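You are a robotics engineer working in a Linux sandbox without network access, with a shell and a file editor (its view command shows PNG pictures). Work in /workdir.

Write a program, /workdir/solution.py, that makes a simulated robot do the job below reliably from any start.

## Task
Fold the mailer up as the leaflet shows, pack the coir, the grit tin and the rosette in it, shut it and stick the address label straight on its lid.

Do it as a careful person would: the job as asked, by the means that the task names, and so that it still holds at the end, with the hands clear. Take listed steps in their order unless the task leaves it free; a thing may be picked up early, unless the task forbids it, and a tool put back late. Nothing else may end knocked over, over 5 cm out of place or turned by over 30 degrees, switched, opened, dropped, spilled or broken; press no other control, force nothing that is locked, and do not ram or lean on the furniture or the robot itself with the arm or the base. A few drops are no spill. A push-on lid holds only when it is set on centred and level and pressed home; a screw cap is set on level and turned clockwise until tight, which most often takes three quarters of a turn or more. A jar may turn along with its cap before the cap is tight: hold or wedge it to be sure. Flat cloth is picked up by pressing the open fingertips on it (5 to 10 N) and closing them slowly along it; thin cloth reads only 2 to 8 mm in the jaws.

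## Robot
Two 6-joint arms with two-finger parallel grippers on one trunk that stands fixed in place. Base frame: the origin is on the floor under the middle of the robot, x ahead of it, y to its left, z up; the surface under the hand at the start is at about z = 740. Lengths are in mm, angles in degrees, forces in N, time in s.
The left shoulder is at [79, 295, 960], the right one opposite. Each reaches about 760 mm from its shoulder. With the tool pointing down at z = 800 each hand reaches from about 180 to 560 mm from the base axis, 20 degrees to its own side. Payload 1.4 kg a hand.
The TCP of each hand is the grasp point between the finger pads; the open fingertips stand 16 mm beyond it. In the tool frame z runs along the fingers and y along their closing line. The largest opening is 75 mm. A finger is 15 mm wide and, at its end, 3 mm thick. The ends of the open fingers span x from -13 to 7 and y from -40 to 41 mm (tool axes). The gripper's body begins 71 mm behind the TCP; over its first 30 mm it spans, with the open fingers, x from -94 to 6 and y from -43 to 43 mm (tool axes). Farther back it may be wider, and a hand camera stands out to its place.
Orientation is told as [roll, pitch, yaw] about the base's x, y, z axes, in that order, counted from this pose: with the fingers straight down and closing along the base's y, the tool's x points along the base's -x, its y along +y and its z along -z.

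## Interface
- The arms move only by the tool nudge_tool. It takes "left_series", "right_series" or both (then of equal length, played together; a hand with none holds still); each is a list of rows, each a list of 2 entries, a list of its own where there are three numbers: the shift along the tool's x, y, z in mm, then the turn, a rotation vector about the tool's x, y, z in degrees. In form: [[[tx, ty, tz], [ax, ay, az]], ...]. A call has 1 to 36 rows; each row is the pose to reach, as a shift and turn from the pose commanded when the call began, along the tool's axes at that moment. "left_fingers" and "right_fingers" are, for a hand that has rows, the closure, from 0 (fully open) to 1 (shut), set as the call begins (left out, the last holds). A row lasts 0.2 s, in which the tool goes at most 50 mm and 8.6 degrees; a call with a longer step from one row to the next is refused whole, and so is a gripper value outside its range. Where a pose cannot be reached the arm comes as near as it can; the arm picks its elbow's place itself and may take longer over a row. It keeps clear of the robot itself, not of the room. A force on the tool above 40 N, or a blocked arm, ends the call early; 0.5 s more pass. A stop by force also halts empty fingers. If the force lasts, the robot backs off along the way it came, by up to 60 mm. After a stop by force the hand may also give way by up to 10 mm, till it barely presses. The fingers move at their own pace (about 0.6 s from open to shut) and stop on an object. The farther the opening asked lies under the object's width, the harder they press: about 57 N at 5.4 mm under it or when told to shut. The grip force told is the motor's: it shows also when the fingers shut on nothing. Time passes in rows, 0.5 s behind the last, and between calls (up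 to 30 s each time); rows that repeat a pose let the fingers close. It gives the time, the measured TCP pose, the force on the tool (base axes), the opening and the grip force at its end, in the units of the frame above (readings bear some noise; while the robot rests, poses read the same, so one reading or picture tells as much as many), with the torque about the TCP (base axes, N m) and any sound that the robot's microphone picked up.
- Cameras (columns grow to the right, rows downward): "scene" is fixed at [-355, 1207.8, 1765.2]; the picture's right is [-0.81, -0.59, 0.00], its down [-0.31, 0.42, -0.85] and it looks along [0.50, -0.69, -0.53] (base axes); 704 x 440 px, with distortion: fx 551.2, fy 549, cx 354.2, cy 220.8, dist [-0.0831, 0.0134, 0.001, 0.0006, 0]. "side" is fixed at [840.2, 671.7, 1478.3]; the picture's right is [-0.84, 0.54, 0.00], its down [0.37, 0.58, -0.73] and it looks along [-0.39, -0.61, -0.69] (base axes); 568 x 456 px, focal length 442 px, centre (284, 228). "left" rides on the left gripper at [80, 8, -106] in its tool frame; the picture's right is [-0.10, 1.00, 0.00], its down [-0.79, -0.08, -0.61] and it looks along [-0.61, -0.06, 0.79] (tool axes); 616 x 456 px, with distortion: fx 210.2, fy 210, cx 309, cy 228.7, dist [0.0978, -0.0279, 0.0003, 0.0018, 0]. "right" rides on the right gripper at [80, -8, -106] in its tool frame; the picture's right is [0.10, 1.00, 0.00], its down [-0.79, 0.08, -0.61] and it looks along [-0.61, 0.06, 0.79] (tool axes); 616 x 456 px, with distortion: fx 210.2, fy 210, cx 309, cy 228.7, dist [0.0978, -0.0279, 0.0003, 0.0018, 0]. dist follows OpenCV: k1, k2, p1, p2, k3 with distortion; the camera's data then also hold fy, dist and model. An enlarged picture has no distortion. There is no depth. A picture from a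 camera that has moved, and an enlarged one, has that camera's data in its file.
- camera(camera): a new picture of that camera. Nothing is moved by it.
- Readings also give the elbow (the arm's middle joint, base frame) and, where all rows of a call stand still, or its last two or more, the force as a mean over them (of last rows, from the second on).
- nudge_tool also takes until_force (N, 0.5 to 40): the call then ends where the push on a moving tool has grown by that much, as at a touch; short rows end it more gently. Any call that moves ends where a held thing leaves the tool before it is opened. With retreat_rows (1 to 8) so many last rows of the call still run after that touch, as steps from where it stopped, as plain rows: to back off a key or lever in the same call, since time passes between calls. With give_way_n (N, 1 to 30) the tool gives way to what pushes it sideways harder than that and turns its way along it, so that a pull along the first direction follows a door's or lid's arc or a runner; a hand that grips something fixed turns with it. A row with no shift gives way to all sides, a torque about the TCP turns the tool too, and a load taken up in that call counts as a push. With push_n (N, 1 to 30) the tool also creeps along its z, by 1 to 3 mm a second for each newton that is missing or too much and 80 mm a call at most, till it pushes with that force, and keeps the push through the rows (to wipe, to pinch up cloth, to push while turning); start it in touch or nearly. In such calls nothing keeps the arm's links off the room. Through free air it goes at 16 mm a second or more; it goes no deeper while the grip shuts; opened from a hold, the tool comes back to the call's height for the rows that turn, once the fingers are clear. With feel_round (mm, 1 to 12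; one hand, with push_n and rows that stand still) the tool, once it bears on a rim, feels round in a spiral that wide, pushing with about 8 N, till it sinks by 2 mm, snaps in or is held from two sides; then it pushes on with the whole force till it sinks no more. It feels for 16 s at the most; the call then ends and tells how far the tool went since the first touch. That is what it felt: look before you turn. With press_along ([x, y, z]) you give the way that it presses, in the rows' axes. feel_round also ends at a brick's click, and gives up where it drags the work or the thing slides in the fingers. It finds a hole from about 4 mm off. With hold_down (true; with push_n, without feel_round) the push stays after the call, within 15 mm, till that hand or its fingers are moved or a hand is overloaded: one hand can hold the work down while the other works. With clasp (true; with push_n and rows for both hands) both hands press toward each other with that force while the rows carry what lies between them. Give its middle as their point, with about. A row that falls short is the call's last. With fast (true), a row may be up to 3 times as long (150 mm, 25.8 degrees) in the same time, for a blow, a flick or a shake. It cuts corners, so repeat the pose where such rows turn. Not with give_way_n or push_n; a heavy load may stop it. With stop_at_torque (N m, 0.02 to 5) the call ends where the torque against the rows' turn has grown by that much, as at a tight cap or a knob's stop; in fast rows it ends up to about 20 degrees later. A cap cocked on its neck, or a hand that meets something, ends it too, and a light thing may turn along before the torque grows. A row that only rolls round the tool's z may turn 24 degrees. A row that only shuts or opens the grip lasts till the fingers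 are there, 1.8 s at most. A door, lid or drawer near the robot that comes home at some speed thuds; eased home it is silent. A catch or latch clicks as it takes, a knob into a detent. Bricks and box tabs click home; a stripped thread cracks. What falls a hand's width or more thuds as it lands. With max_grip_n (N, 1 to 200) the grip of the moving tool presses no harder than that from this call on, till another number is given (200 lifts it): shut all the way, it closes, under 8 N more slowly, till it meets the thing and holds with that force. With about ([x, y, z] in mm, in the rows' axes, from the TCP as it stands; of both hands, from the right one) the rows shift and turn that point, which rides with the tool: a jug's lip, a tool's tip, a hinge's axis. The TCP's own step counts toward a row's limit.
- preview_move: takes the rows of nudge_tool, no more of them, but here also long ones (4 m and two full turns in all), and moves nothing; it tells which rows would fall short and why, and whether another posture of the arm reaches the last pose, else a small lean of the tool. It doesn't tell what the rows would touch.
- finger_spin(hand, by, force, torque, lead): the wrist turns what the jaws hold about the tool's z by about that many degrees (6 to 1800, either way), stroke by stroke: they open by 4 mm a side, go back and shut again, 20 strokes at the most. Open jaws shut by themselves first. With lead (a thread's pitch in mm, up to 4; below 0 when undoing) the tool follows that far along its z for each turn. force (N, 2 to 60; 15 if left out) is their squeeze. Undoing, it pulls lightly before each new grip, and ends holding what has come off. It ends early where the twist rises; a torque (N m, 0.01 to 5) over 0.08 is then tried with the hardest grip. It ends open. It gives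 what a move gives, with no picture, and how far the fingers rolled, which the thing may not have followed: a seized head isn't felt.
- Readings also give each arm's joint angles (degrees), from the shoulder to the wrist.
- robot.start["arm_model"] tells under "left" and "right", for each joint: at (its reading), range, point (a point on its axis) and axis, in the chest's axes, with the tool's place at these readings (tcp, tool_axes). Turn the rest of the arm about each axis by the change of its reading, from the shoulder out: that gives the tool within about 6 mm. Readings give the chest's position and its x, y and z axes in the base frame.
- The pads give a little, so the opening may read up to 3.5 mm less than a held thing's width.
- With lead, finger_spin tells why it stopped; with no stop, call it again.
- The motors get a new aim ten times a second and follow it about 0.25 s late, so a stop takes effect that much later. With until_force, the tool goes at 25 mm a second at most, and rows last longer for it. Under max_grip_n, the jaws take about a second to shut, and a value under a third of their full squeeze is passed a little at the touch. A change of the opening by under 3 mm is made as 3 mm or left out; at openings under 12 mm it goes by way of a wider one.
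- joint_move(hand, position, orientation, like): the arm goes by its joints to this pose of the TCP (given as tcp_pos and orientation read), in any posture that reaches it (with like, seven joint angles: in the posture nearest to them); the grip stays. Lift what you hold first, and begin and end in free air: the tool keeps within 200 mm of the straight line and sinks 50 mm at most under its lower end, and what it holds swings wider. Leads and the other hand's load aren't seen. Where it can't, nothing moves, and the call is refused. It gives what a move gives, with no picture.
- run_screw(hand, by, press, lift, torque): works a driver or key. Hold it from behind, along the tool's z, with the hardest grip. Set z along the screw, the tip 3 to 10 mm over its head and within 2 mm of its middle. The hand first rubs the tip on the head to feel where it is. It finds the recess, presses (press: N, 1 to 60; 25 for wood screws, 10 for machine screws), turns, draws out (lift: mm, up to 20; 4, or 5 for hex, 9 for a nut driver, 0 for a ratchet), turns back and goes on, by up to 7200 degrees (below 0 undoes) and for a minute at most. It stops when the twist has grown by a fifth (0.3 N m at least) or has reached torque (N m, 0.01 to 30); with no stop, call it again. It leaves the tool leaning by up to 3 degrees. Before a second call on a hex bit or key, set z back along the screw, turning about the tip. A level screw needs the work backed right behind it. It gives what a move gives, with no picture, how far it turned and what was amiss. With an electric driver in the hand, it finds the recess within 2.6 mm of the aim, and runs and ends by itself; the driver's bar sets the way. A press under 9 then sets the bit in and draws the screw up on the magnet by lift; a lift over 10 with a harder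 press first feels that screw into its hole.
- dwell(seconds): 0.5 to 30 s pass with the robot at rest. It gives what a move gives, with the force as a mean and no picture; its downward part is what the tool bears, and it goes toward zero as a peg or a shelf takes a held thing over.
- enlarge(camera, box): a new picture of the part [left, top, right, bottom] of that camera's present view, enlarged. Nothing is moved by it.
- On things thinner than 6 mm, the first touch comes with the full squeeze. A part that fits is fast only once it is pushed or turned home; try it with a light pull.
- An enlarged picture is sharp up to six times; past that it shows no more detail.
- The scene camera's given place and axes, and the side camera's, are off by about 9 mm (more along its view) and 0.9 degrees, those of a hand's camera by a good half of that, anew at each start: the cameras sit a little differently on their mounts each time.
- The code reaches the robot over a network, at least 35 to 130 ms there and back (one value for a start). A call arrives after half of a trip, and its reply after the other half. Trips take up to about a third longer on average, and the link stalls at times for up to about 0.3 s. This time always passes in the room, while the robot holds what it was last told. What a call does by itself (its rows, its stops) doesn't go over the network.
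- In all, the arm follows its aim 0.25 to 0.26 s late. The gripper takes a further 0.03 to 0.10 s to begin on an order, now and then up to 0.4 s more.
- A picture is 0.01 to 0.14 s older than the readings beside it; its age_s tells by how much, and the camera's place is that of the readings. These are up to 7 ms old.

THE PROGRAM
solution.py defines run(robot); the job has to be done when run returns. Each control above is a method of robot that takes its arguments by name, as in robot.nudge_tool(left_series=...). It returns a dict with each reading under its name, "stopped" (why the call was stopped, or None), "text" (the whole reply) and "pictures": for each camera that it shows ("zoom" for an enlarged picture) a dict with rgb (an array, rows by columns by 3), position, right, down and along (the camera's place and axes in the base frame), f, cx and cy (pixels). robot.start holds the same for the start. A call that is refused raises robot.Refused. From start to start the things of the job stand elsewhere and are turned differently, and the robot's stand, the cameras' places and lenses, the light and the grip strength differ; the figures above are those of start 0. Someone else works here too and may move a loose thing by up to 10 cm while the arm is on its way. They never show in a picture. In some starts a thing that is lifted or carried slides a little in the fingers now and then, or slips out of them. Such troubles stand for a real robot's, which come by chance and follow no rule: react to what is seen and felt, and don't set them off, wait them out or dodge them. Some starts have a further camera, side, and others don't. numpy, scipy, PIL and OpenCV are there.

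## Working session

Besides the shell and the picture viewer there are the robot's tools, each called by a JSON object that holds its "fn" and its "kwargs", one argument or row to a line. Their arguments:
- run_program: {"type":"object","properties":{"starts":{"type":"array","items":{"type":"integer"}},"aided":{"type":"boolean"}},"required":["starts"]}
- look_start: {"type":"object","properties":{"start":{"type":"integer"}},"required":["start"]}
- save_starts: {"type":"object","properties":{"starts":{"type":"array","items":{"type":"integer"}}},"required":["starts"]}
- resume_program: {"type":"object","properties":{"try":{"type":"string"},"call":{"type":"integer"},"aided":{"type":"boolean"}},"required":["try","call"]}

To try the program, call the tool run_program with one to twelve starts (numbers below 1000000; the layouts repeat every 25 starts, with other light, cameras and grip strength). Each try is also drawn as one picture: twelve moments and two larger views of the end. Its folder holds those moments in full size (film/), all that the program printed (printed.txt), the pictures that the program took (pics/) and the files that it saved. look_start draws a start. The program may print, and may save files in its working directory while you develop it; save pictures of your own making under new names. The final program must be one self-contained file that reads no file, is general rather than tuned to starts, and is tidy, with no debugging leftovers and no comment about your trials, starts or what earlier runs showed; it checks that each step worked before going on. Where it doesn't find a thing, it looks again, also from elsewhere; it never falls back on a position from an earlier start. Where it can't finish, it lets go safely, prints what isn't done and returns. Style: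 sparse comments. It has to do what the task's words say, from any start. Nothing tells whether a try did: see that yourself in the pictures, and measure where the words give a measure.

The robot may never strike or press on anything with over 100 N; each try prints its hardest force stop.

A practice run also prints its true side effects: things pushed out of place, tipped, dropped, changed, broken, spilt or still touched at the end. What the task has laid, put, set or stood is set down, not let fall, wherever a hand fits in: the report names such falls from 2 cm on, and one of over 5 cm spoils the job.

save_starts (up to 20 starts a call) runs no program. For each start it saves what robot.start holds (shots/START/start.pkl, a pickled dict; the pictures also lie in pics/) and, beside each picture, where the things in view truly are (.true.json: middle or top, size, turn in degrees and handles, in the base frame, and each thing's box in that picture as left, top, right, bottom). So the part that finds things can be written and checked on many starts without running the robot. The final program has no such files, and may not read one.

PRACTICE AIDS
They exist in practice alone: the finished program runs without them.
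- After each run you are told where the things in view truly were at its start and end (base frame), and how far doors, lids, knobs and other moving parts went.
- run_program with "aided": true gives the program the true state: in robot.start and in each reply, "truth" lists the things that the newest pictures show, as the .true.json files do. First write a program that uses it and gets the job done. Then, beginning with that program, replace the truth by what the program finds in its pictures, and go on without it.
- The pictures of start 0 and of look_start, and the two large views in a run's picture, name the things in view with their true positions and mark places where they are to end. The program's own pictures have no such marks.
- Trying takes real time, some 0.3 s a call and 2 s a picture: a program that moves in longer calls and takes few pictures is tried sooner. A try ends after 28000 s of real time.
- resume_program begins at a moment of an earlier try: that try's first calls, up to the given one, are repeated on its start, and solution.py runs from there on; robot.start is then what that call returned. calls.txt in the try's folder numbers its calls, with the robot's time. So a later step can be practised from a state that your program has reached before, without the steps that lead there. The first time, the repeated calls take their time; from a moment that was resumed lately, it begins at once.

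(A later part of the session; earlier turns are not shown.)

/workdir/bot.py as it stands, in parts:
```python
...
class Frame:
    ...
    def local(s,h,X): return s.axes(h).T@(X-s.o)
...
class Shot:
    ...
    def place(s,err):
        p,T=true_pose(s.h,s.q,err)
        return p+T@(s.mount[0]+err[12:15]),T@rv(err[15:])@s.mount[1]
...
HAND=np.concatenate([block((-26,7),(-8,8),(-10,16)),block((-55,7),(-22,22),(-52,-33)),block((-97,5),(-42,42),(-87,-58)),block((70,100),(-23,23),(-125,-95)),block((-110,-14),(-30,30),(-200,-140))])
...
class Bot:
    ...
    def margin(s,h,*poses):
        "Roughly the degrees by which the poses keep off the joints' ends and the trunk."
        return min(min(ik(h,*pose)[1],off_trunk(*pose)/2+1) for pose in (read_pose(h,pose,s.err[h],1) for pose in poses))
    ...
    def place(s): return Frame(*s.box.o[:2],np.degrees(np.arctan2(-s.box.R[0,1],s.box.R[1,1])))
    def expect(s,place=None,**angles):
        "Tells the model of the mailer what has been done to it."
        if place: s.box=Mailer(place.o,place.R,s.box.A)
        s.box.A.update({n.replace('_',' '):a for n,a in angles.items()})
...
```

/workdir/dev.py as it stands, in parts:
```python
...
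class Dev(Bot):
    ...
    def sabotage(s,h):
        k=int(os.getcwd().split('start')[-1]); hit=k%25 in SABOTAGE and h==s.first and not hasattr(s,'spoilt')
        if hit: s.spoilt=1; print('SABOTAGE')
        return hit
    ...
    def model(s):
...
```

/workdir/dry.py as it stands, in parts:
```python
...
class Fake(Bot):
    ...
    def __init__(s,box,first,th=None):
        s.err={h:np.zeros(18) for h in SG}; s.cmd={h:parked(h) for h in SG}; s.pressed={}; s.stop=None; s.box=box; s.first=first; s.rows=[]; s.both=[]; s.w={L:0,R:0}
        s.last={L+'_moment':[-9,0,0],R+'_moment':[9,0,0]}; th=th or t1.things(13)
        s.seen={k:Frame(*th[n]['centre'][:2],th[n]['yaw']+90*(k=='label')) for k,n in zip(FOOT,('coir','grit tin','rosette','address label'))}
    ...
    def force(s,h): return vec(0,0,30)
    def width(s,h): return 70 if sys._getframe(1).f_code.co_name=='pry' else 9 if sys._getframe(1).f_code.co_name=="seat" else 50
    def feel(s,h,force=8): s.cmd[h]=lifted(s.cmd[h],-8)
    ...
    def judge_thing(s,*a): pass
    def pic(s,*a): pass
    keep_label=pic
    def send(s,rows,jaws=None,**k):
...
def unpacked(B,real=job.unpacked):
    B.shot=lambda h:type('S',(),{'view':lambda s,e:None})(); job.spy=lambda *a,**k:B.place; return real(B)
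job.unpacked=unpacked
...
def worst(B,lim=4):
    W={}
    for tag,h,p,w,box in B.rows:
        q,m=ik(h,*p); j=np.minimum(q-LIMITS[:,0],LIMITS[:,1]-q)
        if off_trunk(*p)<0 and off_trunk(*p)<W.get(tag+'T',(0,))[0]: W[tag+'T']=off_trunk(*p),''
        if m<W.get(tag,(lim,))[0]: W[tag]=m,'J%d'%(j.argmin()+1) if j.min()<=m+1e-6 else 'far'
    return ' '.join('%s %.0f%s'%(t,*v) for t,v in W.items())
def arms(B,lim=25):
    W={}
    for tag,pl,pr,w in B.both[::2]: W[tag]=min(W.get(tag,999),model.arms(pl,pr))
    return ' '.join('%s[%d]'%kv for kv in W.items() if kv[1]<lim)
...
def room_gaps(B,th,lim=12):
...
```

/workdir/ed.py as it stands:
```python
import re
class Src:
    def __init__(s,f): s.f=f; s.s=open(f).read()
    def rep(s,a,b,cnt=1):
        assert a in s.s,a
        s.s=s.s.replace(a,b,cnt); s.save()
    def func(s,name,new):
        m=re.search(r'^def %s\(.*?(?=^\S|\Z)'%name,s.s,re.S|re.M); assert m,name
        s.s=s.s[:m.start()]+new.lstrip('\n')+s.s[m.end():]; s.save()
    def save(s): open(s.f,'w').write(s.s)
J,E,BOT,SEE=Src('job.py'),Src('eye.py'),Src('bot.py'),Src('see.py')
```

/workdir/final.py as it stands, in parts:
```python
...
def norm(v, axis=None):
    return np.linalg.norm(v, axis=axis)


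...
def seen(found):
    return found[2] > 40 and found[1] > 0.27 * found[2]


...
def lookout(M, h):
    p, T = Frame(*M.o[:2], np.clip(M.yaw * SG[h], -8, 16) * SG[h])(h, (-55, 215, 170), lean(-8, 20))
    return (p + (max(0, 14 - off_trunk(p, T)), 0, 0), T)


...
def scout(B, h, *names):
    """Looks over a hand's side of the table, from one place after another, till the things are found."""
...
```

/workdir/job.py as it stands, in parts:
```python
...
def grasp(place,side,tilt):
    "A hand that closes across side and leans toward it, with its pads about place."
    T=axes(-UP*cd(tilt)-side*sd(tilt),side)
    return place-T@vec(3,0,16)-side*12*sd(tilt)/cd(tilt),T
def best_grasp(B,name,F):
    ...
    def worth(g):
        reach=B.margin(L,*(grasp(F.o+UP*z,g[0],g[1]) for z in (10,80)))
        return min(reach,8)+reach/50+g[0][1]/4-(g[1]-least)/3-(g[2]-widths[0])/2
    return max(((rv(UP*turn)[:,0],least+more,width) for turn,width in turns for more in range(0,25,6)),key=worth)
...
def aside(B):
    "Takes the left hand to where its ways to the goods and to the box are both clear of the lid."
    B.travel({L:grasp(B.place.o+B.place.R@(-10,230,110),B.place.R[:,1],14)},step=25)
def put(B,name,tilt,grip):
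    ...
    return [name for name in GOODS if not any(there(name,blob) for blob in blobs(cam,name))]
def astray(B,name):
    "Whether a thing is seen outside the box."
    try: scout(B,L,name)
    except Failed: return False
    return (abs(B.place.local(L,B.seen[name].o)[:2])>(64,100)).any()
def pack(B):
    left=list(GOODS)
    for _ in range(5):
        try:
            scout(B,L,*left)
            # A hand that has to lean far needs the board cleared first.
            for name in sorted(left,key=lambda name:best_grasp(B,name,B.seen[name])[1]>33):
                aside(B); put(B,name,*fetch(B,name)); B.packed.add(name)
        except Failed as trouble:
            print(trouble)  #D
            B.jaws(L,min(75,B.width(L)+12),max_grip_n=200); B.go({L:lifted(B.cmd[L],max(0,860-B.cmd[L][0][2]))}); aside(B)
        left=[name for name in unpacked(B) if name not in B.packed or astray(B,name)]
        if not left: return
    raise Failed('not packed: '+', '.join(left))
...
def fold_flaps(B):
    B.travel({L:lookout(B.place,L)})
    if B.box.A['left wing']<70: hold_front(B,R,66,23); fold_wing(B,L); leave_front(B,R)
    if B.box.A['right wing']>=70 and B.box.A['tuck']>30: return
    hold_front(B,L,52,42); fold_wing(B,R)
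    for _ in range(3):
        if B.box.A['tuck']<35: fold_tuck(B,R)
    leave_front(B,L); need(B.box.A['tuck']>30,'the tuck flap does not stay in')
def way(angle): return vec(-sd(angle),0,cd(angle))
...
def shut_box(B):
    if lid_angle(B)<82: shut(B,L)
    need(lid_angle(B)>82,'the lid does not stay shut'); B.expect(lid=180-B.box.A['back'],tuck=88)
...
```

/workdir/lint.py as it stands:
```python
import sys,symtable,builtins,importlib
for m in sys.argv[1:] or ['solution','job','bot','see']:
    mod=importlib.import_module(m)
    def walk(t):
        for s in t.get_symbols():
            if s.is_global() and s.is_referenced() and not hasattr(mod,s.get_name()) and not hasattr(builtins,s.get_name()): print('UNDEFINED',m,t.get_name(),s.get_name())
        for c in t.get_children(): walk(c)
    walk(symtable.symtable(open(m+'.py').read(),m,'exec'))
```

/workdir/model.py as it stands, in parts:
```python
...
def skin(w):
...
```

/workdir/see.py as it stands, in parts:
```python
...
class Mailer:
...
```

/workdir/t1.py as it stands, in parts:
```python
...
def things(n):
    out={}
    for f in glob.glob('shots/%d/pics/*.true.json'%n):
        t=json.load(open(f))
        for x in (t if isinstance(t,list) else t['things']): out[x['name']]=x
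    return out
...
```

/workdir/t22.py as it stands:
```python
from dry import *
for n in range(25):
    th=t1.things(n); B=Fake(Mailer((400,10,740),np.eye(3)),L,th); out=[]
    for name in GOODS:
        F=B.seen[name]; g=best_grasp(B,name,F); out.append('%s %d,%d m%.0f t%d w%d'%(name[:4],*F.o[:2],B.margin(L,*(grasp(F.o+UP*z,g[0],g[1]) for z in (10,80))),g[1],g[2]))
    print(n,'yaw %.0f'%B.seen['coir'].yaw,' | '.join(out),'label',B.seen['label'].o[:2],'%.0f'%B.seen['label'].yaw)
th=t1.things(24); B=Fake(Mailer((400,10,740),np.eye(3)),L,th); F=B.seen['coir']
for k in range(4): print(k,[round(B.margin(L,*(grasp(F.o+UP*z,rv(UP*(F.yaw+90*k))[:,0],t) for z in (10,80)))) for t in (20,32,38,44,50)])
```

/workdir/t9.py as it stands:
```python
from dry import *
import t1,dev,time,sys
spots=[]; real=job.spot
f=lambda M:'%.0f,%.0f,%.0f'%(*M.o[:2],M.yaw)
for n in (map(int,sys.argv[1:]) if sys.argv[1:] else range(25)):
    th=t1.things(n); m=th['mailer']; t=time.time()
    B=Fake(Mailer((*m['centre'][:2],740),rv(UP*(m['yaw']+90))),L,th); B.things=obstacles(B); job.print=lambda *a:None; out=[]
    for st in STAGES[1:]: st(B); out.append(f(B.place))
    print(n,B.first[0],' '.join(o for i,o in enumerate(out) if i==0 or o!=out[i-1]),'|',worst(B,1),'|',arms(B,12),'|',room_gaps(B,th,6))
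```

```bash
cd /workdir && cat > p3.py <<'E'
from ed import *
J.func('astray','''def astray(B,name):
    "Whether a thing that is not seen at its place in the box has still to be packed."
    try: scout(B,L,name)
    except Failed: return name not in B.packed
    return (abs(B.place.local(L,B.seen[name].o)[:2])>(64,100)).any()
''')
J.rep("            scout(B,L,*left)\n","")
J.rep("if name not in B.packed or astray(B,name)]","if astray(B,name)]")
D=Src('dry.py')
D.rep("s.pressed={};","s.pressed={}; s.packed=set();")
D.rep('''9 if sys._getframe(1).f_code.co_name=="seat" else 50''','''9 if sys._getframe(1).f_code.co_name in("seat","stroke","palm") else 50''')
D.rep("    def pic(s,*a): pass","    def pic(s,*a): pass\n    def sabotage(s,h): return False")
D.rep("job.spy=lambda *a,**k:B.place; return real(B)","job.spy=lambda *a,**k:B.place; job.blobs=lambda *a:[]; real(B); return []")
E
python3 p3.py; cat > t25.py <<'E'
from dry import *
for n in range(25):
    th=t1.things(n); B=Fake(Mailer((404,10,740),np.eye(3)),L,th); B.cmd[L]=lookout(B.place,L); B.cmd[R]=lookout(B.place,R); pack(B); W={}
    for tag,h,p,w,box in B.rows:
        P,names=model.skin(10*round(w/10)); X=P@p[1].T+p[0]-(404,10,740)
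        q=ik(h,*p)[0]; J=fk(h,q)[0]; arm=np.array([J[2]+(J[3]-J[2])*k for k in np.linspace(0,1,12)]+[J[3]+(J[4]-J[3])*k for k in np.linspace(0,1,4)])-(404,10,740)
        for X,r,nm in ((X,0,names),(arm,35,['arm']*16)):
            u=(X-(64,0,70))@way(-17); v=(X-(64,0,70))@way(73)
            for u0,u1,b in ((0,125,154),(125,187,93)):
                d=norm(np.maximum(np.c_[abs(u-(u0+u1)/2)-(u1-u0)/2,abs(X[:,1])-b,abs(v)],0),1)-r; i=d.argmin(); W[tag]=min(W.get(tag,(999,)),(round(d[i]),nm[i]))
    print(n,worst(B,1),'|',' '.join('%s[%d %s]'%(k,*v) for k,v in W.items() if v[0]<22),'|',room_gaps(B,th,6))
E
python3 t25.py
```

```text
0  | aside:352L[20 body] fetch:343L[13 root-] put:361L[10 fin+] | 
1  | fetch:343L[17 root+] put:361L[10 fin+] | 
2  | put:361L[10 fin+] | 
3  | put:361L[10 fin+] | 
4  | put:361L[10 fin+] | 
5  | put:361L[10 fin+] | 
6  | aside:352L[13 root+] fetch:343L[12 root+] fetch:345L[3 body] fetch:347L[1 root-] fetch:348L[0 root-] put:361L[10 fin+] | 
7  | put:361L[10 fin+] | 
8  | aside:352L[17 body] fetch:343L[7 root-] put:361L[10 fin+] | 
9  | put:361L[10 fin+] | 
10  | fetch:343L[11 root-] put:361L[10 fin+] | 
11  | put:361L[10 fin+] | 
12  | put:361L[10 fin+] | 
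13  | put:361L[10 fin+] | 
14  | put:361L[10 fin+] | 
15  | put:361L[10 fin+] | 
16  | put:361L[10 fin+] | 
17  | put:361L[10 fin+] | 
18  | put:361L[10 fin+] | 
19  | fetch:343L[20 root+] put:361L[10 fin+] | 
20  | aside:352L[20 root-] fetch:343L[17 root-] fetch:345L[7 root-] fetch:347L[7 root-] fetch:348L[17 body] put:361L[10 fin+] | 
21  | put:361L[10 fin+] | 
22  | put:361L[10 fin+] | 
23  | put:361L[10 fin+] | 
24  | aside:352L[0 body] fetch:343L[0 body] fetch:345L[1 motor] fetch:347L[1 motor] fetch:348L[1 motor] put:361L[10 fin+] | 
```

```bash
cd /workdir && python3 t22.py | cut -c1-170 | sed -n '1p;2p;7p;9p;11p;20p;21p;25p'; cat > t26.py <<'E'
from dry import *
for x,y,yaw in ((404,10,0),(404,-10,0),(404,-30,0),(404,-30,-6),(404,-10,-8),(404,10,-10),(395,-30,0),(412,-30,0)):
    th=t1.things(13); M=Frame(x,y,yaw); B=Fake(Mailer(M.o,M.R),L,th); B.expect(front=90,back=90,lid=-17); B.cmd[L]=lookout(B.place,L); B.cmd[R]=lookout(B.place,R)
    pack(B); fold_flaps(B); shut_box(B); print(x,y,yaw,worst(B,5),'|',arms(B,14))
E
python3 t26.py
```

```text
0 yaw 160 coir 541,293 m38 t20 w44 | grit 570,373 m8 t14 w51 | rose 600,451 m12 t26 w43 label [ 496. -267.] -18
1 yaw 78 coir 345,336 m42 t20 w44 | grit 428,317 m52 t14 w51 | rose 509,298 m30 t8 w43 label [ 383. -396.] 31
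6 yaw -29 coir 531,401 m34 t20 w44 | grit 490,326 m44 t14 w51 | rose 449,254 m40 t8 w43 label [ 437. -374.] -22
8 yaw -100 coir 586,349 m7 t32 w44 | grit 502,363 m41 t14 w51 | rose 420,379 m41 t8 w43 label [ 476. -360.] -5
10 yaw -105 coir 519,324 m33 t20 w44 | grit 437,347 m50 t14 w51 | rose 357,370 m46 t8 w43 label [ 379. -363.] 8
19 yaw 98 coir 369,307 m32 t20 w44 | grit 453,318 m49 t14 w51 | rose 536,328 m21 t8 w43 label [ 445. -405.] -36
20 yaw -12 coir 516,445 m38 t20 w44 | grit 498,362 m41 t14 w51 | rose 479,280 m36 t8 w43 label [ 507. -331.] -28
24 yaw -103 coir 708,210 m4 t44 w64 | grit 625,229 m9 t26 w51 | rose 544,249 m18 t8 w43 label [ 450. -422.] 6
404 10 0 squeeze_wing:411L 4J4 | 
404 -10 0 shut:447L 2far | 
404 -30 0 squeeze_wing:411R 4J4 shut:447L -4far shut:448L 0far shut:449L -1J4 | 
404 -30 -6 turn_wing:401L 0J4 squeeze_wing:411L -3J4 squeeze_wing:413L 3J4 shut:447L -3far shut:448L 1far shut:449L -6J4 | 
404 -10 -8 turn_wing:401L -12J4 squeeze_wing:411L -17J4 squeeze_wing:413L -11J4 squeeze_wing:414L -5J4 shut:447L 3far | 
404 10 -10 turn_wing:401L -22J4 squeeze_wing:411L -34J4 squeeze_wing:413L -27J4 squeeze_wing:414L -19J4 | 
395 -30 0 squeeze_wing:411R 5J4 shut:447L -1far shut:448L 3far shut:449L 4far | 
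412 -30 0 squeeze_wing:411R 2J4 shut:447L -6far shut:448L -2far shut:449L -5J4 | 
```

```bash
cd /workdir && cat > p4.py <<'E'
from ed import *
J.rep('''        reach=B.margin(L,*(grasp(F.o+UP*z,g[0],g[1]) for z in (10,80)))
        return min(reach,8)+reach/50+g[0][1]/4-(g[1]-least)/3-(g[2]-widths[0])/2''','''        poses=[grasp(F.o+UP*z,g[0],g[1]) for z in (10,80)]; reach=B.margin(L,*poses)
        lid=min(norm(np.maximum(abs((HAND@T.T+p-B.place.o)@B.place.R-(85,0,150))-(25,154,70),0),1).min() for p,T in poses)
        return min(reach,8)+reach/50+g[0][1]/4-(g[1]-least)/3-(g[2]-widths[0])/2+min(lid,25)/6''')
J.rep("(-10,230,110)","(-20,270,110)")
E
python3 p4.py; python3 t25.py | grep -v "^[0-9]*  | put:36.L\[10 fin+\] | $"; python3 t22.py | cut -c1-170 | sed -n '1p;2p;7p;9p;11p;20p;21p;25p'
```

```text
6  | aside:353L[16 body] fetch:344L[4 root-] fetch:346L[17 root-] fetch:348L[21 root-] put:362L[10 fin+] | 
20  | fetch:344L[15 root-] put:362L[10 fin+] | 
24  | aside:353L[1 body] fetch:344L[0 root-] put:362L[10 fin+] | 
0 yaw 160 coir 541,293 m38 t20 w44 | grit 570,373 m8 t14 w51 | rose 600,451 m12 t26 w43 label [ 496. -267.] -18
1 yaw 78 coir 345,336 m42 t20 w44 | grit 428,317 m52 t14 w51 | rose 509,298 m30 t8 w43 label [ 383. -396.] 31
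6 yaw -29 coir 531,401 m34 t20 w44 | grit 490,326 m44 t14 w51 | rose 449,254 m42 t8 w43 label [ 437. -374.] -22
8 yaw -100 coir 586,349 m7 t32 w44 | grit 502,363 m41 t14 w51 | rose 420,379 m41 t8 w43 label [ 476. -360.] -5
10 yaw -105 coir 519,324 m33 t20 w44 | grit 437,347 m50 t14 w51 | rose 357,370 m46 t8 w43 label [ 379. -363.] 8
19 yaw 98 coir 369,307 m32 t20 w44 | grit 453,318 m49 t14 w51 | rose 536,328 m21 t8 w43 label [ 445. -405.] -36
20 yaw -12 coir 516,445 m38 t20 w44 | grit 498,362 m41 t14 w51 | rose 479,280 m38 t8 w43 label [ 507. -331.] -28
24 yaw -103 coir 708,210 m4 t44 w64 | grit 625,229 m9 t26 w51 | rose 544,249 m14 t8 w43 label [ 450. -422.] 6
```

```bash
cd /workdir && cat solution_play.py && cat > solution.py <<'E'
import time
def run(robot):
    t=time.time()
    for _ in range(15): robot.camera(camera='left')
    print('wall',time.strftime('%H:%M:%S',time.gmtime(t)),time.strftime('%H:%M:%S',time.gmtime()))
E
```

```text
import sys; sys.path.insert(0,'/workdir')
from dev import *
from job import *
def run(robot): play(robot,STEPS)
```

{"fn": "run_program", "kwargs": {
  "starts": [1],
  "aided": true
}}

```text
start 1: the program ran to its end; ended at 2 s after 15 calls; force stops 0; side effects: none; picture: runs/177_start1/film.png
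truly, at the start (base frame, mm): mailer middle [318.0, 11.0, 741.0], turned -90.0 degrees; coir middle [345.0, 336.0, 760.0], turned 78.0 degrees; mailer inside top [322.0, 11.0, 743.0], turned -90.0 degrees; grit tin middle [428.0, 317.0, 760.0], turned 78.0 degrees; rosette middle [509.0, 298.0, 766.0], turned 78.0 degrees; address label middle [383.0, -396.0, 815.0], turned -59.0 degrees; mailer front wall middle [219.0, 11.0, 741.0], turned to 0.0 degrees (shut 90.0, open 0.0); mailer right front ear middle [220.0, -118.0, 741.0], turned to -0.0 degrees (shut 90.0, open 0.0); mailer right outer wall middle [317.0, -127.0, 741.0], turned to 0.0 degrees (shut 90.0, open 0.0); mailer right wall top middle [317.0, -165.0, 741.0], turned to 0.0 degrees (shut 90.0, open 0.0); mailer back wall middle [416.0, 10.0, 741.0], turned to -0.0 degrees (shut 90.0, open 0.0); mailer right back ear middle [414.0, -118.0, 741.0], turned to 0.0 degrees (shut 90.0, open 0.0); mailer right inner wall middle [317.0, -202.0, 741.0], turned to 0.0 degrees (shut 90.0, open 0.0); mailer left front ear middle [221.0, 140.0, 741.0], turned to -0.0 degrees (shut 90.0, open 0.0); mailer left outer wall middle [318.0, 149.0, 741.0], turned to 0.0 degrees (shut 90.0, open 0.0); mailer left wall top middle [318.0, 187.0, 741.0], turned to 0.0 degrees (shut 90.0, open 0.0)
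truly, at the end (base frame, mm): mailer middle [318.0, 11.0, 741.0], turned -90.0 degrees; coir middle [345.0, 336.0, 760.0], turned 78.0 degrees; mailer inside top [322.0, 11.0, 743.0], turned -90.0 degrees; grit tin middle [428.0, 317.0, 760.0], turned 78.0 degrees; rosette middle [509.0, 298.0, 766.0], turned 78.0 degrees; address label middle [383.0, -396.0, 815.0], turned -59.0 degrees; mailer front wall middle [219.0, 11.0, 741.0], turned to 0.0 degrees (shut 90.0, open 0.0); mailer right front ear middle [220.0, -118.0, 741.0], turned to -0.0 degrees (shut 90.0, open 0.0); mailer right outer wall middle [317.0, -127.0, 741.0], turned to 0.0 degrees (shut 90.0, open 0.0); mailer right wall top middle [317.0, -165.0, 741.0], turned to 0.0 degrees (shut 90.0, open 0.0); mailer back wall middle [416.0, 10.0, 741.0], turned to -0.0 degrees (shut 90.0, open 0.0); mailer right back ear middle [414.0, -118.0, 741.0], turned to 0.0 degrees (shut 90.0, open 0.0); mailer right inner wall middle [317.0, -202.0, 741.0], turned to 0.0 degrees (shut 90.0, open 0.0); mailer left front ear middle [221.0, 140.0, 741.0], turned to -0.0 degrees (shut 90.0, open 0.0); mailer left outer wall middle [318.0, 149.0, 741.0], turned to 0.0 degrees (shut 90.0, open 0.0); mailer left wall top middle [318.0, 187.0, 741.0], turned to 0.0 degrees (shut 90.0, open 0.0)
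truly, parts that move: mailer front wall turns from 90 (shut) to 0 (open) degrees: 0 at the start, 0 to 0 on the way, 0 at the end; mailer right front ear turns from 90 (shut) to 0 (open) degrees: -0 at the start, -0 to -0 on the way, -0 at the end; mailer right outer wall turns from 90 (shut) to 0 (open) degrees: 0 at the start, 0 to 0 on the way, 0 at the end; mailer right wall top turns from 90 (shut) to 0 (open) degrees: 0 at the start, 0 to 0 on the way, 0 at the end; mailer back wall turns from 90 (shut) to 0 (open) degrees: -0 at the start, -0 to -0 on the way, -0 at the end; mailer right back ear turns from 90 (shut) to 0 (open) degrees: 0 at the start, 0 to 0 on the way, 0 at the end; mailer right inner wall turns from 90 (shut) to 0 (open) degrees: 0 at the start, 0 to 0 on the way, 0 at the end; mailer left front ear turns from 90 (shut) to 0 (open) degrees: -0 at the start, -0 to -0 on the way, -0 at the end
wall 00:43:26 00:43:37
```

{"fn": "run_program", "kwargs": {
  "starts": [2],
  "aided": true
}}

```text
start 2: the program ran to its end; ended at 2 s after 15 calls; force stops 0; side effects: none; picture: runs/178_start2/film.png
truly, at the start (base frame, mm): mailer middle [303.0, 32.0, 741.0], turned -75.0 degrees; coir middle [327.0, 424.0, 760.0], turned 38.0 degrees; mailer inside top [307.0, 33.0, 743.0], turned -75.0 degrees; grit tin middle [380.0, 358.0, 760.0], turned 38.0 degrees; rosette middle [431.0, 291.0, 766.0], turned 38.0 degrees; address label middle [353.0, -352.0, 815.0], turned -96.0 degrees; mailer front wall middle [208.0, 6.0, 741.0], turned to 0.0 degrees (shut 90.0, open 0.0); mailer right front ear middle [242.0, -118.0, 741.0], turned to -0.0 degrees (shut 90.0, open 0.0); mailer right outer wall middle [338.0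, -102.0, 741.0], turned to 0.0 degrees (shut 90.0, open 0.0); mailer right wall top middle [348.0, -138.0, 741.0], turned to 0.0 degrees (shut 90.0, open 0.0); mailer back wall middle [398.0, 57.0, 741.0], turned to -0.0 degrees (shut 90.0, open 0.0); mailer left front ear middle [176.0, 131.0, 741.0], turned to -0.0 degrees (shut 90.0, open 0.0); mailer right back ear middle [430.0, -68.0, 741.0], turned to 0.0 degrees (shut 90.0, open 0.0); mailer left outer wall middle [268.0, 165.0, 741.0], turned to 0.0 degrees (shut 90.0, open 0.0); mailer right inner wall middle [357.0, -175.0, 741.0], turned to 0.0 degrees (shut 90.0, open 0.0); mailer left wall top middle [258.0, 202.0, 741.0], turned to 0.0 degrees (shut 90.0, open 0.0)
truly, at the end (base frame, mm): mailer middle [303.0, 32.0, 741.0], turned -75.0 degrees; coir middle [327.0, 424.0, 760.0], turned 38.0 degrees; mailer inside top [307.0, 33.0, 743.0], turned -75.0 degrees; grit tin middle [380.0, 358.0, 760.0], turned 38.0 degrees; rosette middle [431.0, 291.0, 766.0], turned 38.0 degrees; address label middle [353.0, -352.0, 815.0], turned -96.0 degrees; mailer front wall middle [208.0, 6.0, 741.0], turned to 0.0 degrees (shut 90.0, open 0.0); mailer right front ear middle [242.0, -118.0, 741.0], turned to -0.0 degrees (shut 90.0, open 0.0); mailer right outer wall middle [338.0, -102.0, 741.0], turned to 0.0 degrees (shut 90.0, open 0.0); mailer right wall top middle [348.0, -138.0, 741.0], turned to 0.0 degrees (shut 90.0, open 0.0); mailer back wall middle [398.0, 57.0, 741.0], turned to -0.0 degrees (shut 90.0, open 0.0); mailer left front ear middle [176.0, 131.0, 741.0], turned to -0.0 degrees (shut 90.0, open 0.0); mailer right back ear middle [430.0, -68.0, 741.0], turned to 0.0 degrees (shut 90.0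, open 0.0); mailer left outer wall middle [268.0, 165.0, 741.0], turned to 0.0 degrees (shut 90.0, open 0.0); mailer right inner wall middle [357.0, -175.0, 741.0], turned to 0.0 degrees (shut 90.0, open 0.0); mailer left wall top middle [258.0, 202.0, 741.0], turned to 0.0 degrees (shut 90.0, open 0.0)
truly, parts that move: mailer front wall turns from 90 (shut) to 0 (open) degrees: 0 at the start, 0 to 0 on the way, 0 at the end; mailer right front ear turns from 90 (shut) to 0 (open) degrees: -0 at the start, -0 to -0 on the way, -0 at the end; mailer right outer wall turns from 90 (shut) to 0 (open) degrees: 0 at the start, 0 to 0 on the way, 0 at the end; mailer right wall top turns from 90 (shut) to 0 (open) degrees: 0 at the start, 0 to 0 on the way, 0 at the end; mailer back wall turns from 90 (shut) to 0 (open) degrees: -0 at the start, -0 to -0 on the way, -0 at the end; mailer left front ear turns from 90 (shut) to 0 (open) degrees: -0 at the start, -0 to -0 on the way, -0 at the end; mailer right back ear turns from 90 (shut) to 0 (open) degrees: 0 at the start, 0 to 0 on the way, 0 at the end; mailer left outer wall turns from 90 (shut) to 0 (open) degrees: 0 at the start, 0 to 0 on the way, 0 at the end
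wall 00:44:09 00:44:20
```

```bash
cd /workdir && sed -i 's/^SABOTAGE=.*/SABOTAGE=(7,12,16)/' dev.py && python3 lint.py job eye; python3 t9.py 13 2>&1 | tail -3 | cut -c1-400; cp solution_play.py solution.py; cp job.py keep/job_179.py
```

```text
13 l 310,60,-0 405,40,4 392,24,20 385,30,4 370,110,-0 385,0,-0 404,10,-0 410,0,28 |  |  | 
```

{"fn": "run_program", "kwargs": {
  "starts": [50,52,54,55,56,57,59,62,66,70,72,74],
  "aided": true
}}

```text
start 50: the program ran to its end; ended at 943 s after 541 calls; force stops 0; side effects: none; picture: runs/179_start50/film.png
truly, at the start (base frame, mm): mailer middle [409.0, 52.0, 741.0], turned -87.0 degrees; coir middle [541.0, 293.0, 760.0], turned 160.0 degrees; mailer inside top [413.0, 53.0, 743.0], turned -87.0 degrees; grit tin middle [570.0, 373.0, 760.0], turned 160.0 degrees; rosette middle [600.0, 451.0, 766.0], turned 160.0 degrees; address label middle [496.0, -267.0, 815.0], turned -108.0 degrees; label feeder middle [532.0, -278.0, 777.0], turned -108.0 degrees; mailer right inner wall middle [421.0, -160.0, 741.0], turned to 0.0 degrees (shut 90.0, open 0.0); mailer left inner wall middle [398.0, 265.0, 741.0], turned to 0.0 degrees (shut 90.0, open 0.0); mailer right wall top middle [419.0, -123.0, 741.0], turned to 0.0 degrees (shut 90.0, open 0.0); mailer left wall top middle [400.0, 228.0, 741.0], turned to 0.0 degrees (shut 90.0, open 0.0); mailer right front ear middle [320.0, -82.0, 741.0], turned to -0.0 degrees (shut 90.0, open 0.0); mailer left front ear middle [305.0, 175.0, 741.0], turned to -0.0 degrees (shut 90.0, open 0.0); mailer right outer wall middle [417.0, -85.0, 741.0], turned to 0.0 degrees (shut 90.0, open 0.0); mailer left outer wall middle [402.0, 190.0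, 741.0], turned to 0.0 degrees (shut 90.0, open 0.0); goods board middle [570.0, 373.0, 744.0], turned 160.0 degrees
truly, at the end (base frame, mm): mailer middle [414.0, -9.0, 741.0], turned -69.0 degrees; coir middle [428.0, -59.0, 754.0], turned 112.0 degrees; mailer inside top [418.0, -8.0, 743.0], turned -69.0 degrees; grit tin middle [407.0, 3.0, 754.0], turned 152.0 degrees; rosette middle [384.0, 55.0, 760.0], turned 91.0 degrees; address label middle [413.0, -7.0, 810.0], turned -70.0 degrees; mailer left wall top middle [379.0, 84.0, 811.0], turned to 82.0 degrees (shut 90.0, open 0.0); mailer right wall top middle [450.0, -103.0, 811.0], turned to 84.4 degrees (shut 90.0, open 0.0); mailer left outer wall middle [378.0, 88.0, 776.0], turned to 89.7 degrees (shut 90.0, open 0.0); mailer right front ear middle [417.0, -115.0, 775.0], turned to 89.6 degrees (shut 90.0, open 0.0); mailer left front ear middle [346.0, 72.0, 775.0], turned to 89.6 degrees (shut 90.0, open 0.0); mailer left lid wing middle [382.0, 77.0, 782.0], turned to 89.2 degrees (shut 90.0, open 0.0); mailer left inner wall middle [380.0, 81.0, 777.0], turned to 97.3 degrees (shut 90.0, open 0.0); mailer left back ear middle [411.0, 97.0, 774.0], turned to 89.6 degrees (shut 90.0, open 0.0); mailer right outer wall middle [451.0, -106.0, 776.0], turned to 89.6 degrees (shut 90.0, open 0.0); mailer right lid wing middle [448.0, -95.0, 782.0], turned to 89.2 degrees (shut 90.0, open 0.0)
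truly, parts that move: mailer right inner wall turns from 90 (shut) to 0 (open) degrees: 0 at the start, -0.9 to 111.5 on the way, 95 at the end; mailer left inner wall turns from 90 (shut) to 0 (open) degrees: 0 at the start, -0.3 to 110.7 on the way, 97.3 at the end; mailer right wall top turns from 90 (shut) to 0 (open) degrees: 0 at the start, -0.8 to 88 on the way, 84.4 at the end; mailer left wall top turns from 90 (shut) to 0 (open) degrees: 0 at the start, -0.4 to 98.6 on the way, 82 at the end; mailer right front ear turns from 90 (shut) to 0 (open) degrees: -0 at the start, -0 to 170.2 on the way, 89.6 at the end; mailer left front ear turns from 90 (shut) to 0 (open) degrees: -0 at the start, -0 to 172 on the way, 89.6 at the end; mailer right outer wall turns from 90 (shut) to 0 (open) degrees: 0 at the start, 0 to 90.4 on the way, 89.6 at the end; mailer left outer wall turns from 90 (shut) to 0 (open) degrees: 0 at the start, -0.1 to 90.4 on the way, 89.7 at the end

start 52: the program ran to its end; ended at 1116 s after 658 calls; force stops 2, the hardest at 47 N; side effects: parcel label is still touched; picture: runs/179_start52/film.png
truly, at the start (base frame, mm): mailer middle [303.0, 32.0, 741.0], turned -75.0 degrees; coir middle [327.0, 424.0, 760.0], turned 38.0 degrees; mailer inside top [307.0, 33.0, 743.0], turned -75.0 degrees; grit tin middle [380.0, 358.0, 760.0], turned 38.0 degrees; rosette middle [431.0, 291.0, 766.0], turned 38.0 degrees; address label middle [353.0, -352.0, 815.0], turned -96.0 degrees; mailer front wall middle [208.0, 6.0, 741.0], turned to 0.0 degrees (shut 90.0, open 0.0); mailer right front ear middle [242.0, -118.0, 741.0], turned to -0.0 degrees (shut 90.0, open 0.0); mailer right outer wall middle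 [338.0, -102.0, 741.0], turned to 0.0 degrees (shut 90.0, open 0.0); mailer right wall top middle [348.0, -138.0, 741.0], turned to 0.0 degrees (shut 90.0, open 0.0); mailer back wall middle [398.0, 57.0, 741.0], turned to -0.0 degrees (shut 90.0, open 0.0); mailer right back ear middle [430.0, -68.0, 741.0], turned to 0.0 degrees (shut 90.0, open 0.0); mailer left front ear middle [176.0, 131.0, 741.0], turned to -0.0 degrees (shut 90.0, open 0.0); mailer right inner wall middle [357.0, -175.0, 741.0], turned to 0.0 degrees (shut 90.0, open 0.0); mailer left wall top middle [258.0, 202.0, 741.0], turned to 0.0 degrees (shut 90.0, open 0.0); mailer left back ear middle [364.0, 181.0, 741.0], turned to 0.0 degrees (shut 90.0, open 0.0)
truly, at the end (base frame, mm): mailer middle [403.0, 126.0, 741.0], turned -88.0 degrees; coir middle [403.0, 79.0, 754.0], turned -87.0 degrees; mailer inside top [407.0, 126.0, 743.0], turned -88.0 degrees; grit tin middle [404.0, 140.0, 754.0], turned -3.0 degrees; rosette middle [397.0, 196.0, 760.0], turned 18.0 degrees; address label middle [369.0, -81.0, 893.0], turned -24.0 degrees; mailer right wall top middle [407.0, 26.0, 811.0], turned to 77.5 degrees (shut 90.0, open 0.0); mailer left wall top middle [399.0, 226.0, 811.0], turned to 89.2 degrees (shut 90.0, open 0.0); goods board middle [380.0, 365.0, 744.0], turned 39.0 degrees; mailer left front ear middle [364.0, 225.0, 775.0], turned to 89.6 degrees (shut 90.0, open 0.0); mailer right outer wall middle [407.0, 23.0, 776.0], turned to 89.7 degrees (shut 90.0, open 0.0); mailer right lid wing middle [408.0, 34.0, 782.0], turned to 89.2 degrees (shut 90.0, open 0.0); mailer left outer wall middle [399.0, 230.0, 776.0], turned to 89.6 degrees (shut 90.0, open 0.0); mailer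 right inner wall middle [407.0, 30.0, 778.0], turned to 101.7 degrees (shut 90.0, open 0.0); mailer left lid wing middle [400.0, 219.0, 782.0], turned to 89.2 degrees (shut 90.0, open 0.0); mailer left inner wall middle [399.0, 223.0, 777.0], turned to 90.2 degrees (shut 90.0, open 0.0)
truly, parts that move: mailer front wall turns from 90 (shut) to 0 (open) degrees: 0 at the start, 0 to 94.1 on the way, 89.4 at the end; mailer right front ear turns from 90 (shut) to 0 (open) degrees: -0 at the start, -0 to 165.6 on the way, 89.6 at the end; mailer right outer wall turns from 90 (shut) to 0 (open) degrees: 0 at the start, -0.1 to 90.4 on the way, 89.7 at the end; mailer right wall top turns from 90 (shut) to 0 (open) degrees: 0 at the start, 0 to 81.5 on the way, 77.5 at the end; mailer back wall turns from 90 (shut) to 0 (open) degrees: -0 at the start, -0.1 to 162.4 on the way, 90.9 at the end; mailer right back ear turns from 90 (shut) to 0 (open) degrees: 0 at the start, -78.1 to 164.1 on the way, 89.6 at the end; mailer left front ear turns from 90 (shut) to 0 (open) degrees: -0 at the start, -0 to 172 on the way, 89.6 at the end; mailer right inner wall turns from 90 (shut) to 0 (open) degrees: 0 at the start, 0 to 110.5 on the way, 101.7 at the end

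start 54: the program ran to its end; ended at 889 s after 514 calls; force stops 0; side effects: none; picture: runs/179_start54/film.png
truly, at the start (base frame, mm): mailer middle [327.0, 143.0, 741.0], turned -83.0 degrees; coir middle [260.0, 475.0, 760.0], turned 78.0 degrees; mailer inside top [331.0, 144.0, 743.0], turned -83.0 degrees; grit tin middle [343.0, 457.0, 760.0], turned 78.0 degrees; rosette middle [424.0, 438.0, 766.0], turned 78.0 degrees; address label middle [394.0, -254.0, 815.0], turned -61.0 degrees; mailer right front ear middle [247.0, 3.0, 741.0], turned to -0.0 degrees (shut 90.0, open 0.0); mailer right outer wall middle [345.0, 6.0, 741.0], turned to 0.0 degrees (shut 90.0, open 0.0); mailer front wall middle [230.0, 130.0, 741.0], turned to 0.0 degrees (shut 90.0, open 0.0); mailer right wall top middle [350.0, -31.0, 741.0], turned to 0.0 degrees (shut 90.0, open 0.0); goods board middle [343.0, 457.0, 744.0], turned 78.0 degrees; mailer right inner wall middle [355.0, -68.0, 741.0], turned to 0.0 degrees (shut 90.0, open 0.0); mailer left inner wall middle [299.0, 354.0, 741.0], turned to 0.0 degrees (shut 90.0, open 0.0); mailer left wall top middle [304.0, 317.0, 741.0], turned to 0.0 degrees (shut 90.0, open 0.0); mailer right back ear middle [440.0, 28.0, 741.0], turned to 0.0 degrees (shut 90.0, open 0.0); mailer left outer wall middle [309.0, 280.0, 741.0], turned to 0.0 degrees (shut 90.0, open 0.0)
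truly, at the end (base frame, mm): mailer middle [416.0, -8.0, 741.0], turned -78.0 degrees; coir middle [427.0, -61.0, 754.0], turned -78.0 degrees; grit tin middle [416.0, 2.0, 754.0], turned 46.0 degrees; rosette middle [400.0, 51.0, 760.0], turned 63.0 degrees; address label middle [418.0, -7.0, 810.0], turned -77.0 degrees; label feeder middle [418.0, -235.0, 777.0], turned -55.0 degrees; mailer left wall top middle [395.0, 89.0, 811.0], turned to 81.0 degrees (shut 90.0, open 0.0); mailer right wall top middle [438.0, -106.0, 811.0], turned to 76.3 degrees (shut 90.0, open 0.0); mailer right front ear middle [403.0, -114.0, 775.0], turned to 89.6 degrees (shut 90.0, open 0.0); mailer left front ear middle [360.0, 82.0, 775.0], turned to 89.6 degrees (shut 90.0, open 0.0); mailer left outer wall middle [394.0, 93.0, 776.0], turned to 89.7 degrees (shut 90.0, open 0.0); mailer right outer wall middle [438.0, -109.0, 776.0], turned to 89.8 degrees (shut 90.0, open 0.0); mailer left lid wing middle [397.0, 82.0, 782.0], turned to 89.2 degrees (shut 90.0, open 0.0); mailer left inner wall middle [395.0, 86.0, 778.0], turned to 98.3 degrees (shut 90.0, open 0.0); mailer right lid wing middle [436.0, -99.0, 782.0], turned to 89.2 degrees (shut 90.0, open 0.0); mailer right inner wall middle [437.0, -103.0, 778.0], turned to 103.0 degrees (shut 90.0, open 0.0)
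truly, parts that move: mailer right front ear turns from 90 (shut) to 0 (open) degrees: -0 at the start, -1.5 to 172 on the way, 89.6 at the end; mailer right outer wall turns from 90 (shut) to 0 (open) degrees: 0 at the start, -8.8 to 90.4 on the way, 89.8 at the end; mailer front wall turns from 90 (shut) to 0 (open) degrees: 0 at the start, 0 to 90.2 on the way, 89.3 at the end; mailer right wall top turns from 90 (shut) to 0 (open) degrees: 0 at the start, -6.5 to 81.3 on the way, 76.3 at the end; mailer right inner wall turns from 90 (shut) to 0 (open) degrees: 0 at the start, -5.9 to 110.8 on the way, 103 at the end; mailer left inner wall turns from 90 (shut) to 0 (open) degrees: 0 at the start, -0.1 to 103.3 on the way, 98.3 at the end; mailer left wall top turns from 90 (shut) to 0 (open) degrees: 0 at the start, 0 to 98.7 on the way, 81 at the end; mailer right back ear turns from 90 (shut) to 0 (open) degrees: 0 at the start, -78.8 to 172 on the way, 89.6 at the end

start 55: the program ran to its end; ended at 1035 s after 575 calls; force stops 0; side effects: none; picture: runs/179_start55/film.png
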